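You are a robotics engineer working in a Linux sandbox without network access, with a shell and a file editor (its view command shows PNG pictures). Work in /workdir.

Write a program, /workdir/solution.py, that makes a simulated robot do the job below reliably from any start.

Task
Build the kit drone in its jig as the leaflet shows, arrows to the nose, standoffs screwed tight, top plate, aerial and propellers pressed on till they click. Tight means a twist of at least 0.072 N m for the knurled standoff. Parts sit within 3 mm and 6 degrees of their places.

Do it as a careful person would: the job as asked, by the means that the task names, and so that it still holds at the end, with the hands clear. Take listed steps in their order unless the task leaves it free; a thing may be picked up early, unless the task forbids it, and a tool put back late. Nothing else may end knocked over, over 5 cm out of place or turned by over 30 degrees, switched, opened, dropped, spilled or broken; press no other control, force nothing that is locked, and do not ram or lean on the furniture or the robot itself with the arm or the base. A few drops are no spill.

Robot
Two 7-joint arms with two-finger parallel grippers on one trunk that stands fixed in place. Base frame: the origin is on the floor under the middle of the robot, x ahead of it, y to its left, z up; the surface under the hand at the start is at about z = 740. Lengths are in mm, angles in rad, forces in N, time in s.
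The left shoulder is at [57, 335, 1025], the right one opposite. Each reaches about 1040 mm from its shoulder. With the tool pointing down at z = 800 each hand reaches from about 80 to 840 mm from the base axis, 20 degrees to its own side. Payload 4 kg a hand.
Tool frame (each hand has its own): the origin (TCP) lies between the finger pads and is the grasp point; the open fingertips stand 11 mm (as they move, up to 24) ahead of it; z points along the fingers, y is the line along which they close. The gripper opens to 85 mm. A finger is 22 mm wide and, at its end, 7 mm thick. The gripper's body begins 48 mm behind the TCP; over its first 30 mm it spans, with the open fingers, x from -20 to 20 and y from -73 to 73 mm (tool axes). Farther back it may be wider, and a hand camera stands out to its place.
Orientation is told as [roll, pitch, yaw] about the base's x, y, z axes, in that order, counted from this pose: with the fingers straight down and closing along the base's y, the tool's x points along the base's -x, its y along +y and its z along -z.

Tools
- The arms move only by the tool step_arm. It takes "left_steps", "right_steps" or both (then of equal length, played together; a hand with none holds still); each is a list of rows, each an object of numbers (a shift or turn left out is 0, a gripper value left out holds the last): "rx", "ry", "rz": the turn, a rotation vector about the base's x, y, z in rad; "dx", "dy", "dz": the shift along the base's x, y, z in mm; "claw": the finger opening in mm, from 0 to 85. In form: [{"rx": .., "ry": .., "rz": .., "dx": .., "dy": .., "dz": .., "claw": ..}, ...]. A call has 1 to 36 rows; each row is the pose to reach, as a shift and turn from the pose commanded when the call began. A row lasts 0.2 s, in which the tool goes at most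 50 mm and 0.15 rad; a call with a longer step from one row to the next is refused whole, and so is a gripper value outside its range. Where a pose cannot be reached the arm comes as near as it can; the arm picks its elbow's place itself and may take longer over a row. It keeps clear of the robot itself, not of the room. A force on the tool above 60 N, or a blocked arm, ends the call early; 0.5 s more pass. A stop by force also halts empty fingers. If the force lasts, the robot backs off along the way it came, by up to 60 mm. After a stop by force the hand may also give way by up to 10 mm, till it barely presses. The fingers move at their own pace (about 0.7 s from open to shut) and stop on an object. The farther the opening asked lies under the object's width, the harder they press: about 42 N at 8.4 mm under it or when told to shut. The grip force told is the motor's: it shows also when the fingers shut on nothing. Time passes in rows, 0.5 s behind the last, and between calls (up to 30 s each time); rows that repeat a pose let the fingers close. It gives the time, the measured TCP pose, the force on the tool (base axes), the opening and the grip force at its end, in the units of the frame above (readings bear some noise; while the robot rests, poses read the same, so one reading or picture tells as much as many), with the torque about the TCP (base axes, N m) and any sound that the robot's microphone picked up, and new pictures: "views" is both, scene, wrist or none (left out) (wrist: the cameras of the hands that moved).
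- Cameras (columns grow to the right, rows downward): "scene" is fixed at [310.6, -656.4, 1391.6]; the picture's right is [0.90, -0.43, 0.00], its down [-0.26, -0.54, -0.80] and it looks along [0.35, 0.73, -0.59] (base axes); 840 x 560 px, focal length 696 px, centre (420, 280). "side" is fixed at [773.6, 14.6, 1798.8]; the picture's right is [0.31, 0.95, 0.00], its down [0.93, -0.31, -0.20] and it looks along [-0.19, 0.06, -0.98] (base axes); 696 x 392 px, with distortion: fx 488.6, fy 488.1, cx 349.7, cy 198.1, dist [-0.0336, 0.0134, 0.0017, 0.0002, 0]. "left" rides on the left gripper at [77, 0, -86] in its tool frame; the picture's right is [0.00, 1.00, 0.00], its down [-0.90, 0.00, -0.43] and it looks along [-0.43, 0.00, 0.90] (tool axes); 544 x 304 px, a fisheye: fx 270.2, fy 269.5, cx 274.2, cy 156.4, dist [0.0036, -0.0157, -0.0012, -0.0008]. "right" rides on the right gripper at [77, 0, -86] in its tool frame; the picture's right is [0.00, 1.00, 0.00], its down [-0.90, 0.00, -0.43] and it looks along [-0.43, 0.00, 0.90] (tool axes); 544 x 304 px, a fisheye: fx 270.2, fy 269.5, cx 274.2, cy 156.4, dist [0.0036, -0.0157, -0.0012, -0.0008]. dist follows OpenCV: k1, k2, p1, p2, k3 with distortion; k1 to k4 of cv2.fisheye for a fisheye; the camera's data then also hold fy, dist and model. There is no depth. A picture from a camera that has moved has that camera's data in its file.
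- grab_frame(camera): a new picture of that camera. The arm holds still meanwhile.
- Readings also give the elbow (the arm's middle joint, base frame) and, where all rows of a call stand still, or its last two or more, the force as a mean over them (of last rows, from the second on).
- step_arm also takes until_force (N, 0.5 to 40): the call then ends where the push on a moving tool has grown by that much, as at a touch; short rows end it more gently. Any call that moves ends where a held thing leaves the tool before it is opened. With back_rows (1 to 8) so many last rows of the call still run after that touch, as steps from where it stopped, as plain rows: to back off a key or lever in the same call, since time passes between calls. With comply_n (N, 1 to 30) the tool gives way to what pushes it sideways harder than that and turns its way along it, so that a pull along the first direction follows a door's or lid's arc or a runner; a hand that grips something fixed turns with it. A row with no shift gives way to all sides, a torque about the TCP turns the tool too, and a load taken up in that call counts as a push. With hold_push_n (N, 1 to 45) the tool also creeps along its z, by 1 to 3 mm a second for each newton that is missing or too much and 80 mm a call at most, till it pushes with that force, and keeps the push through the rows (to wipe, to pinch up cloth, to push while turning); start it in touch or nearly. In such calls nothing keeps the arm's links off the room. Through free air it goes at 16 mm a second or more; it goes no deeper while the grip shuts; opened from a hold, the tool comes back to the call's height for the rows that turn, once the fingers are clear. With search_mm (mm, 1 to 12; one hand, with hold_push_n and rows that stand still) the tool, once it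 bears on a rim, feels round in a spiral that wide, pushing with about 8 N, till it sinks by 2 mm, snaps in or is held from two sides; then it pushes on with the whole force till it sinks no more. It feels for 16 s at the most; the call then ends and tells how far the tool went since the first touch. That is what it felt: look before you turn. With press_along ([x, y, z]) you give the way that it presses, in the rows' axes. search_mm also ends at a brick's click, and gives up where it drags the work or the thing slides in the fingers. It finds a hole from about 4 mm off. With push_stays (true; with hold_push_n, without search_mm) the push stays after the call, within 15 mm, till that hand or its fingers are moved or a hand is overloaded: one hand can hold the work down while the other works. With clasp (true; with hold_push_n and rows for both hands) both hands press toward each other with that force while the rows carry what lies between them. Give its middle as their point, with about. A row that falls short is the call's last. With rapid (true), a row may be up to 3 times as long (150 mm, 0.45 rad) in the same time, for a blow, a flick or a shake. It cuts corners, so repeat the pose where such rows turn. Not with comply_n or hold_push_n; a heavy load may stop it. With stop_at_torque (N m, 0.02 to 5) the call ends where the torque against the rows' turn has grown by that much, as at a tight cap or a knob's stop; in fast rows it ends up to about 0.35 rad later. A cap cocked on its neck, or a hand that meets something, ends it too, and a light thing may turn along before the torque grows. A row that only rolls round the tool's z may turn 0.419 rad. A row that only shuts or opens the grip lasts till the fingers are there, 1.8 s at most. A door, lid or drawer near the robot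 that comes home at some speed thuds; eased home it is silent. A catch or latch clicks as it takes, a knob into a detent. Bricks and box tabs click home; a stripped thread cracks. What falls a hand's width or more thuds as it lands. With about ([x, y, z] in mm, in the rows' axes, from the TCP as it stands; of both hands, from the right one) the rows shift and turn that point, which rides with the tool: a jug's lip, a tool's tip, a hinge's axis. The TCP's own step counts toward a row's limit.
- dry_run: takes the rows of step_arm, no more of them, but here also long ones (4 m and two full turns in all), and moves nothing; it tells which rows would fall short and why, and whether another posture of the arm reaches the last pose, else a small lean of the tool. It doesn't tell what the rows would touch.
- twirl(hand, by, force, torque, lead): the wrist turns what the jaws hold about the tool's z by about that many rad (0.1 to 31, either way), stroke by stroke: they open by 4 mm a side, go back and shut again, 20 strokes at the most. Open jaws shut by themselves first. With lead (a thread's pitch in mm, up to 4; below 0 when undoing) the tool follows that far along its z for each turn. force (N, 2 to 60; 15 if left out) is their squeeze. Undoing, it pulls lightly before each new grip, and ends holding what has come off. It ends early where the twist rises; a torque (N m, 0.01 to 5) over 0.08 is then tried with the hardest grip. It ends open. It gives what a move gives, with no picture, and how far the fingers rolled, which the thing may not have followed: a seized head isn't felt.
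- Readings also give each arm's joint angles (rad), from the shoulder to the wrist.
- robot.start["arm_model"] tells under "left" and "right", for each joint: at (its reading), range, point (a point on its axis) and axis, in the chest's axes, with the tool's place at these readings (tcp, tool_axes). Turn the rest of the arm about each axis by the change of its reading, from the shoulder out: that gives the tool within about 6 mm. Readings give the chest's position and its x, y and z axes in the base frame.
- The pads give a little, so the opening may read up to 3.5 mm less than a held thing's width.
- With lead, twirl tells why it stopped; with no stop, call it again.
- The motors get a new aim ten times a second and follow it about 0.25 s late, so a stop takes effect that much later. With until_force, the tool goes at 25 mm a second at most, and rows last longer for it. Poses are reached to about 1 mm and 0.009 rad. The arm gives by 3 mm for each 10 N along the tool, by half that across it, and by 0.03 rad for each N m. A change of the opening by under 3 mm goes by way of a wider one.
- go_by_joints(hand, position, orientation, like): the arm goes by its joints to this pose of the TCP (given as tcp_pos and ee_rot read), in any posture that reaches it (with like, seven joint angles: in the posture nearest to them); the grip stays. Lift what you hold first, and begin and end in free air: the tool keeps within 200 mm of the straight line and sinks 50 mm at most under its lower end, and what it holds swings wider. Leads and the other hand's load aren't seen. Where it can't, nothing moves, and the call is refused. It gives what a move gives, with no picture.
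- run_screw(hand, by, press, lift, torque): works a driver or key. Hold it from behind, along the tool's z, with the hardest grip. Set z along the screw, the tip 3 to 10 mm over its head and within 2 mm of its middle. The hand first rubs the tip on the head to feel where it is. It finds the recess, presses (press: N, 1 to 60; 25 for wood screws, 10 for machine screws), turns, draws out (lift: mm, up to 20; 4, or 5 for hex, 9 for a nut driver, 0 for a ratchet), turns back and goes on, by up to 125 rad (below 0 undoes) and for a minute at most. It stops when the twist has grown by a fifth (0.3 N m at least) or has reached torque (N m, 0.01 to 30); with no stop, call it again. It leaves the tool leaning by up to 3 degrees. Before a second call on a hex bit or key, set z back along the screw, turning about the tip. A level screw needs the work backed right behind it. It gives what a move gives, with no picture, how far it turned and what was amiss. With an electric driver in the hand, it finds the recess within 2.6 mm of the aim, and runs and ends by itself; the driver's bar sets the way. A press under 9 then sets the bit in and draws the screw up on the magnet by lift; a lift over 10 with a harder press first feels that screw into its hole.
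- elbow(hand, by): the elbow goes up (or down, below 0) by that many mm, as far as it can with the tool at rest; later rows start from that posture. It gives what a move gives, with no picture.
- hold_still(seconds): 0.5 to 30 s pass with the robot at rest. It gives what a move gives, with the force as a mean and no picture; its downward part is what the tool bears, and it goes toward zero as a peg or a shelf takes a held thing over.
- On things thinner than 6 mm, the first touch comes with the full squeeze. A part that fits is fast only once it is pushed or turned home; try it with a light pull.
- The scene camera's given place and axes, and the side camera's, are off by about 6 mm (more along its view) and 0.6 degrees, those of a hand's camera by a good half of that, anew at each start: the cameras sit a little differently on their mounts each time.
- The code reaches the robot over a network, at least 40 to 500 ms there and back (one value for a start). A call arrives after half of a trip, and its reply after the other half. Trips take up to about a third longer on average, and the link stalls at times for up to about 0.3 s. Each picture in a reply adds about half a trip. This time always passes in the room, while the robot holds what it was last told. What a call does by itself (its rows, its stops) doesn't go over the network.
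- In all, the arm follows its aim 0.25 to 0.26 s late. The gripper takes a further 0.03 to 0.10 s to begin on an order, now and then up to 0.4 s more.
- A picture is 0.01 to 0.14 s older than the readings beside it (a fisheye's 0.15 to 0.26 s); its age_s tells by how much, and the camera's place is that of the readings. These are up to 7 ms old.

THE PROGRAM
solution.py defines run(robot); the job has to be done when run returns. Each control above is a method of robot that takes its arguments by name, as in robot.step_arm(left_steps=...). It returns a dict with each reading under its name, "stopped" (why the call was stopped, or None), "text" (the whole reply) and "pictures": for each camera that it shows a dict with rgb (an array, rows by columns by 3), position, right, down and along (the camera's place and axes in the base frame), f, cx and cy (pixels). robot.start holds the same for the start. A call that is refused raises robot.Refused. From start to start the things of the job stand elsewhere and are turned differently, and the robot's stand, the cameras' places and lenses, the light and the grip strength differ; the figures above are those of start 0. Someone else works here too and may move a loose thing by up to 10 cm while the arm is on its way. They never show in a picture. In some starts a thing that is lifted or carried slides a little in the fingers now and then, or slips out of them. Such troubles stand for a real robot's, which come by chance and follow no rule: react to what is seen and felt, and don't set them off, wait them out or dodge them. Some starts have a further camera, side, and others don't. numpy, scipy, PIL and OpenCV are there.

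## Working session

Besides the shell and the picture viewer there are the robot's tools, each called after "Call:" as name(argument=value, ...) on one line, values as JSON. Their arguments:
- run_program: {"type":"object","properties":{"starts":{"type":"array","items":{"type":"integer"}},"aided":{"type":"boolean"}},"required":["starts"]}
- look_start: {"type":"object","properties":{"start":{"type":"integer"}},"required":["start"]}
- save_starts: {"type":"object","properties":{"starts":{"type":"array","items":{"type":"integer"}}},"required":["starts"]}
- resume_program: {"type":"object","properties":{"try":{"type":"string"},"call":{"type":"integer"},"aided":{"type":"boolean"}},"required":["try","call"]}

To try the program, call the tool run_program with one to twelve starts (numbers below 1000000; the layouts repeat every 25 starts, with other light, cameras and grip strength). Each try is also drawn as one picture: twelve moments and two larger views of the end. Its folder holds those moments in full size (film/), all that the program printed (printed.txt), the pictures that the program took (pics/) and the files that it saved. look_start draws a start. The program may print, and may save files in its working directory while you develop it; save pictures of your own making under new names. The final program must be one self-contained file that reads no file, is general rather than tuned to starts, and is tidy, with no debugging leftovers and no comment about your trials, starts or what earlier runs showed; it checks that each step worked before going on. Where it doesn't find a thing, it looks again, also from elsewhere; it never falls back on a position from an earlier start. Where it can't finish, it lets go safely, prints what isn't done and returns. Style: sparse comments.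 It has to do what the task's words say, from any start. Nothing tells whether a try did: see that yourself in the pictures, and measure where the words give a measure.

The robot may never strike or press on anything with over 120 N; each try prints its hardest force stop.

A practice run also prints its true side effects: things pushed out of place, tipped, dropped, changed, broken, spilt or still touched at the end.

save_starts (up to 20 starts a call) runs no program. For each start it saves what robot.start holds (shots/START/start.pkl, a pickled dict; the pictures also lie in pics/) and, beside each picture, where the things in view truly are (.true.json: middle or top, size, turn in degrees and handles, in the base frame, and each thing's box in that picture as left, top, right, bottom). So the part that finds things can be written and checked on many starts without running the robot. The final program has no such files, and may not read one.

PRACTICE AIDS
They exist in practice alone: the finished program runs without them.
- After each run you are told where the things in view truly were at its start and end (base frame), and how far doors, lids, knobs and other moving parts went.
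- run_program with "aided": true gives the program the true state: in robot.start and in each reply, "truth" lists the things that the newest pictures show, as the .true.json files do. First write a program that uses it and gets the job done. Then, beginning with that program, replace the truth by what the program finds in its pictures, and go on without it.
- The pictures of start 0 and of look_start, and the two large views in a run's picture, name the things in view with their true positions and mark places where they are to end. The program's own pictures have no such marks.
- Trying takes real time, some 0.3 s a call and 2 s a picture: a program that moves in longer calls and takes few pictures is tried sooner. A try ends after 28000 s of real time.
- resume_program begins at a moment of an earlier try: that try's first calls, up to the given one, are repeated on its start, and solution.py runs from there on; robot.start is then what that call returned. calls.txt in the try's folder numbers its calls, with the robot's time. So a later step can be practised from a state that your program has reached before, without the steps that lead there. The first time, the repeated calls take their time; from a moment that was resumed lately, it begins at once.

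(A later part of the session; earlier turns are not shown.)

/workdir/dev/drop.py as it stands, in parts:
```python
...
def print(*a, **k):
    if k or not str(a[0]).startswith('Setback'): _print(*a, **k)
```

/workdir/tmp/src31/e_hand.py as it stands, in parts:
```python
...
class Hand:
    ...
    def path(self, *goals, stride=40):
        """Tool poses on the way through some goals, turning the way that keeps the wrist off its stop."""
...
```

View /workdir/tmp/a.png

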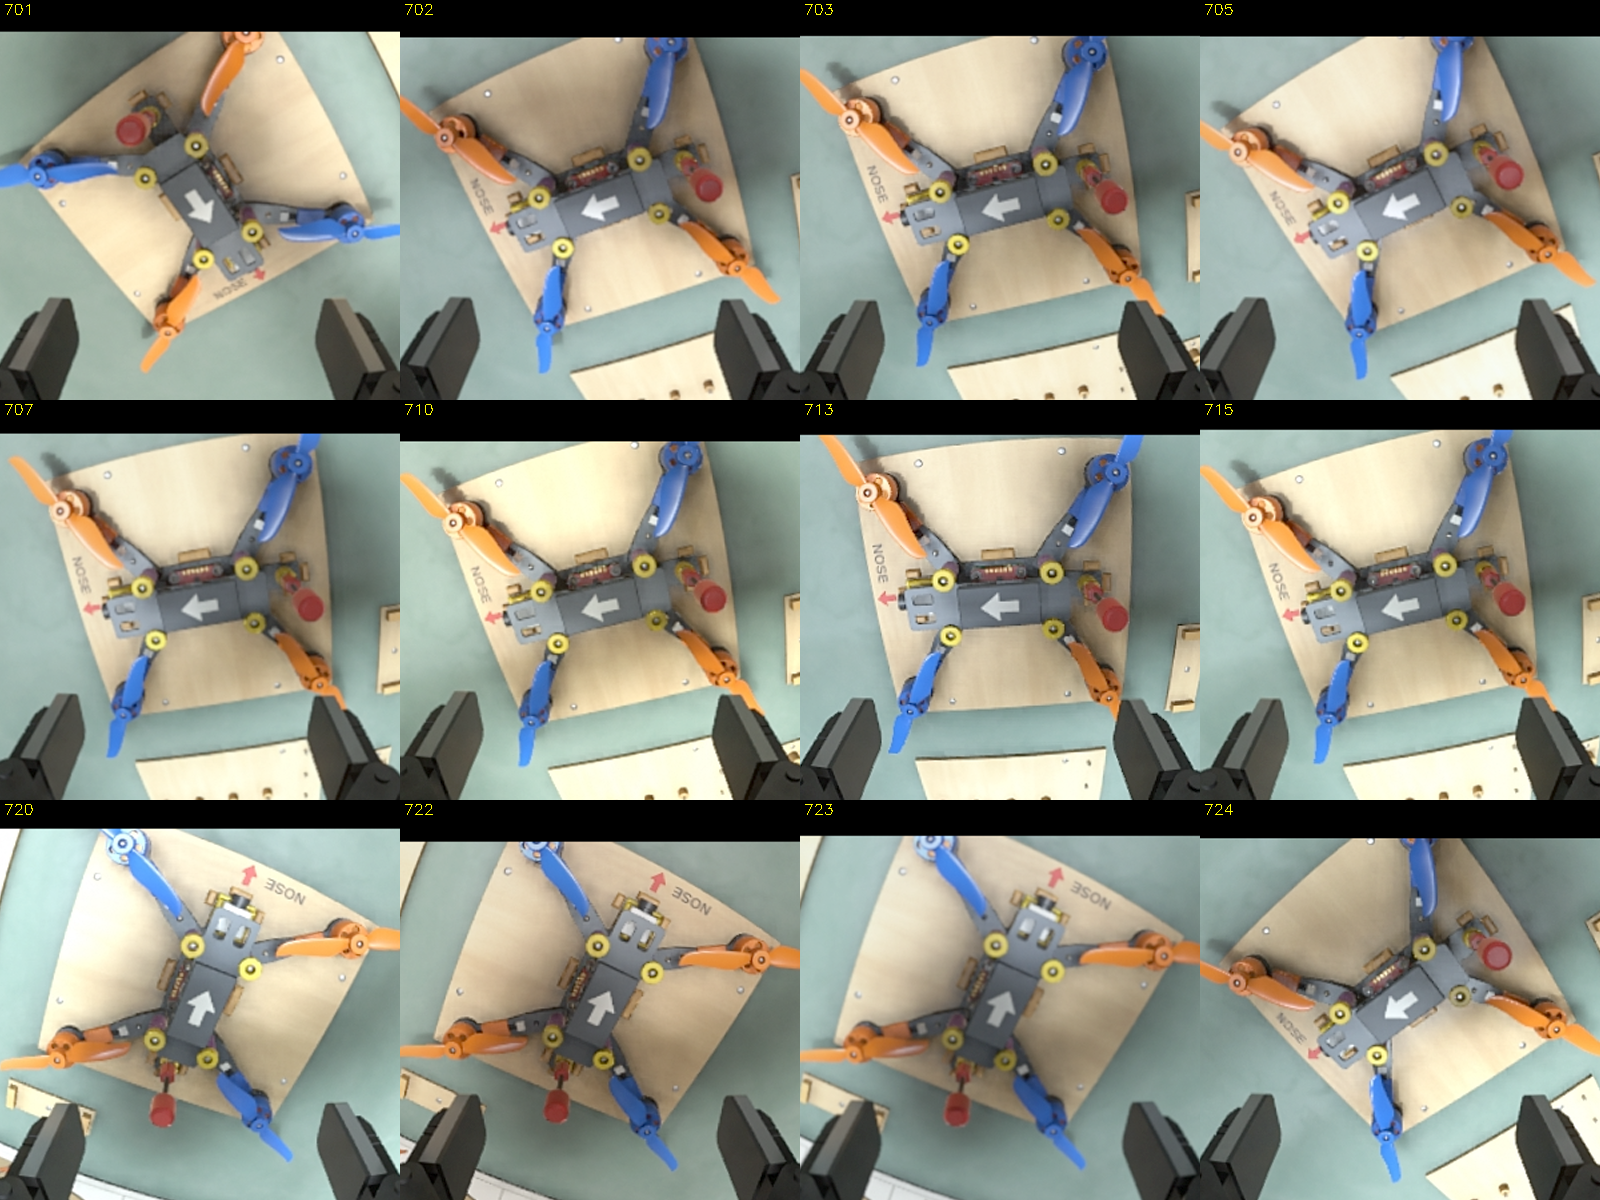

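```bash
cd /workdir && sed -n 1,60p dev/ends.py; ls; ls -d */*032* 2>/dev/null | head -20
```

```text
exec(open('dev/an.py').read())
import json
run=int(sys.argv[1]);ims=[];names=[]
for d in sorted(glob.glob(f'runs/{run:03d}_start*')):
    fs=sorted(glob.glob(d+'/pics/*.json'),key=lambda f:int(os.path.basename(f).split('_')[0]))
    hand=fs[-1].split('_')[-1][:-5];fs=[f for f in fs if f.endswith(hand+'.json')];cam=Camera()
    def view(f):
        p=json.load(open(f));p['rgb']=cv2.imread(f[:-4]+'png')[...,::-1];return View(p,cam,85)
    V0=[view(f) for f in fs[1:15]];V=[view(f) for f in fs[-2:]]
    c=np.mean([apply(v.tool,(25,0,dd)) for v,dd in zip(V0[7:],(150,70,100,70,150,70,150))],0)
    jig=flat(11+50*round((c[0]-11)/50),20+50*round((c[1]-20)/50),750,np.pi)
    jig,sup=calibrate([cam],V0,JIG,jig)
    seats=build_order();th=[(s.kind.shape,jig@s.place) for s in seats];out=[]
    jig=fit(V,JIG,jig,LEVEL,th,(3,2,2))[0];th=[(s.kind.shape,jig@s.place) for s in seats]
    for i in (12,14,15,16,17):
        st=seats[i];G=jig@st.place;T,sc=fit(V,st.kind.shape,raised(G,.3),LEVEL,th[:i]+th[i+1:],(6,3,2))
        o=offset(G,T)*DEG;out.append(f"{norm(o[:2]):.1f}/{o[2]:4.1f}/{o[5]:4.1f}({sc:.2f})")
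    print(d[-3:],f'{sup:.2f}',*out)
    ims.append(crop(V[-1],jig[:3,3]+Z*30,150,400));names.append(d[-3:])
mont(ims,4,'tmp/a.png',1,names)
dev
pics
runs
shots
solution.py
src
start0
tmp
runs/032_start701
runs/032_start702
runs/032_start703
runs/032_start705
runs/032_start707
runs/032_start710
runs/032_start713
runs/032_start715
runs/032_start720
runs/032_start722
runs/032_start723
runs/032_start724
```

```bash
cd /workdir && ls runs/032_start724 runs/032_start724/film; tail -25 runs/032_start724/printed.txt; python3 - <<'E'
import glob,os,cv2,numpy as np
fs=sorted(glob.glob('runs/032_start724/pics/*.png'),key=lambda f:int(os.path.basename(f).split('_')[0]))
print(fs[-4:])
ims=[cv2.resize(cv2.imread(f),(1088,608),interpolation=cv2.INTER_CUBIC) for f in fs[-2:]]
cv2.imwrite('tmp/chk724.png',np.vstack(ims))
E
```

```text
runs/032_start724:
calls.txt
film
film.png
pics
printed.txt
solution.py

runs/032_start724/film:
00_0s.png
01_52s.png
02_109s.png
03_170s.png
04_268s.png
05_374s.png
06_584s.png
07_817s.png
08_1017s.png
09_1193s.png
10_1469s.png
11_1639s.png
Setback: the bottom plate has slid in the fingers.
Setback: the bottom plate did not come up.
Setback: the left hand did not get through (stopped in row 10 (left hand): the held thing left the tool; the commanded pose is now the measured one).
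Setback: the flight controller was not where it had been.
The drone is built: 6 clicks heard, standoffs tightened to 0.11 N m or more.
['runs/032_start724/pics/879_left.png', 'runs/032_start724/pics/882_left.png', 'runs/032_start724/pics/885_left.png', 'runs/032_start724/pics/889_left.png']
```

View /workdir/tmp/chk724.png

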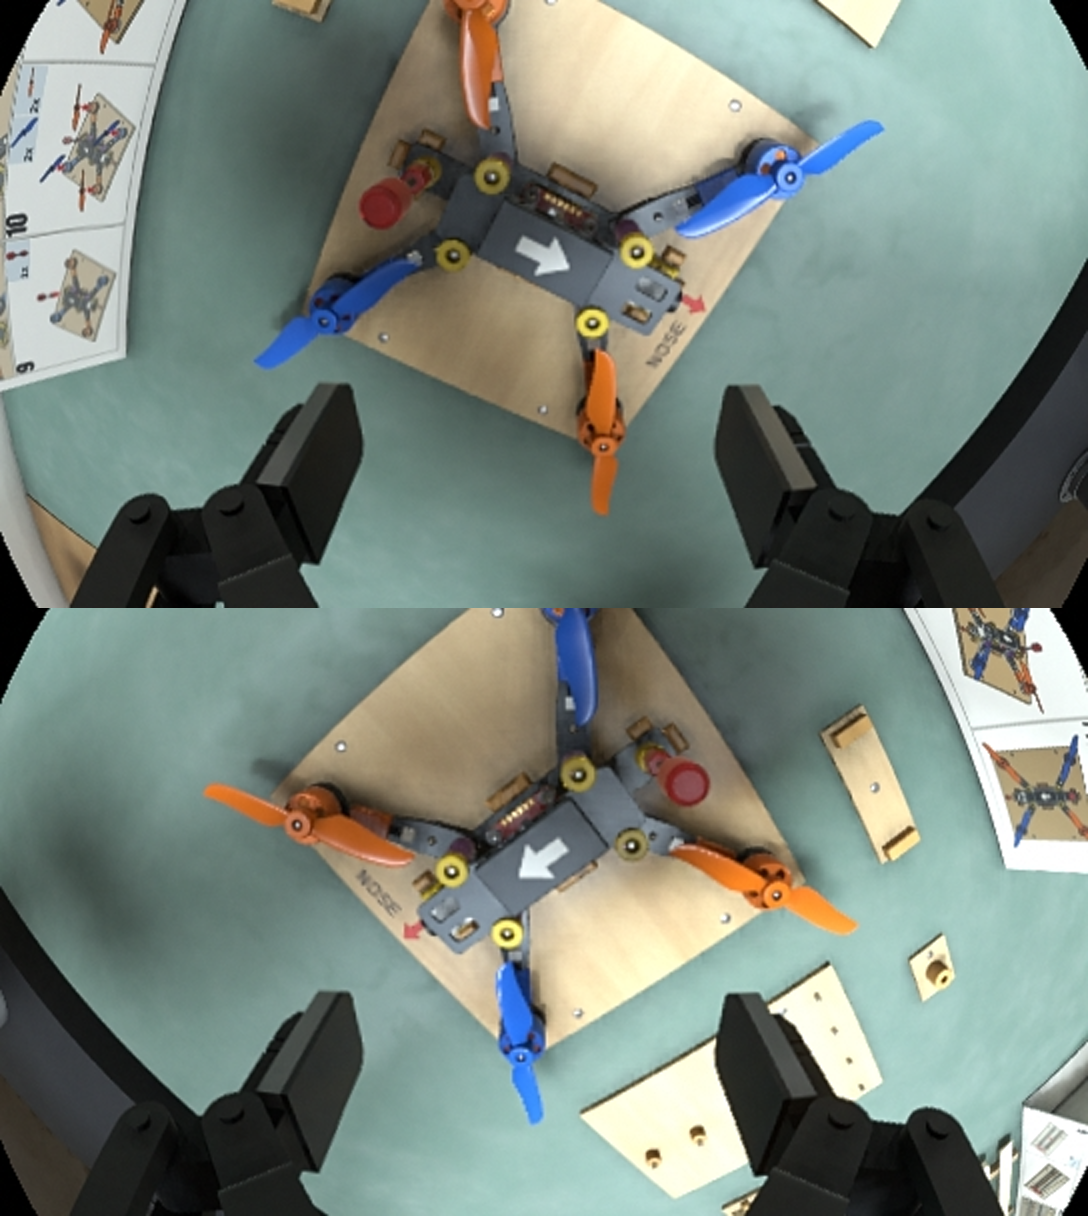

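```bash
cd /workdir && md5sum solution.py runs/03[12]_start*/solution.py | awk '{print $1}' | sort | uniq -c; tail -qn1 runs/03[12]_start*/printed.txt | sort | uniq -c
```

```text
     25 4b9fc8f0467e86d7a2cca60f711bdb56
      1 The drone is built: 6 clicks heard, standoffs tightened to 0.085 N m or more.
      1 The drone is built: 6 clicks heard, standoffs tightened to 0.1 N m or more.
     22 The drone is built: 6 clicks heard, standoffs tightened to 0.11 N m or more.
```

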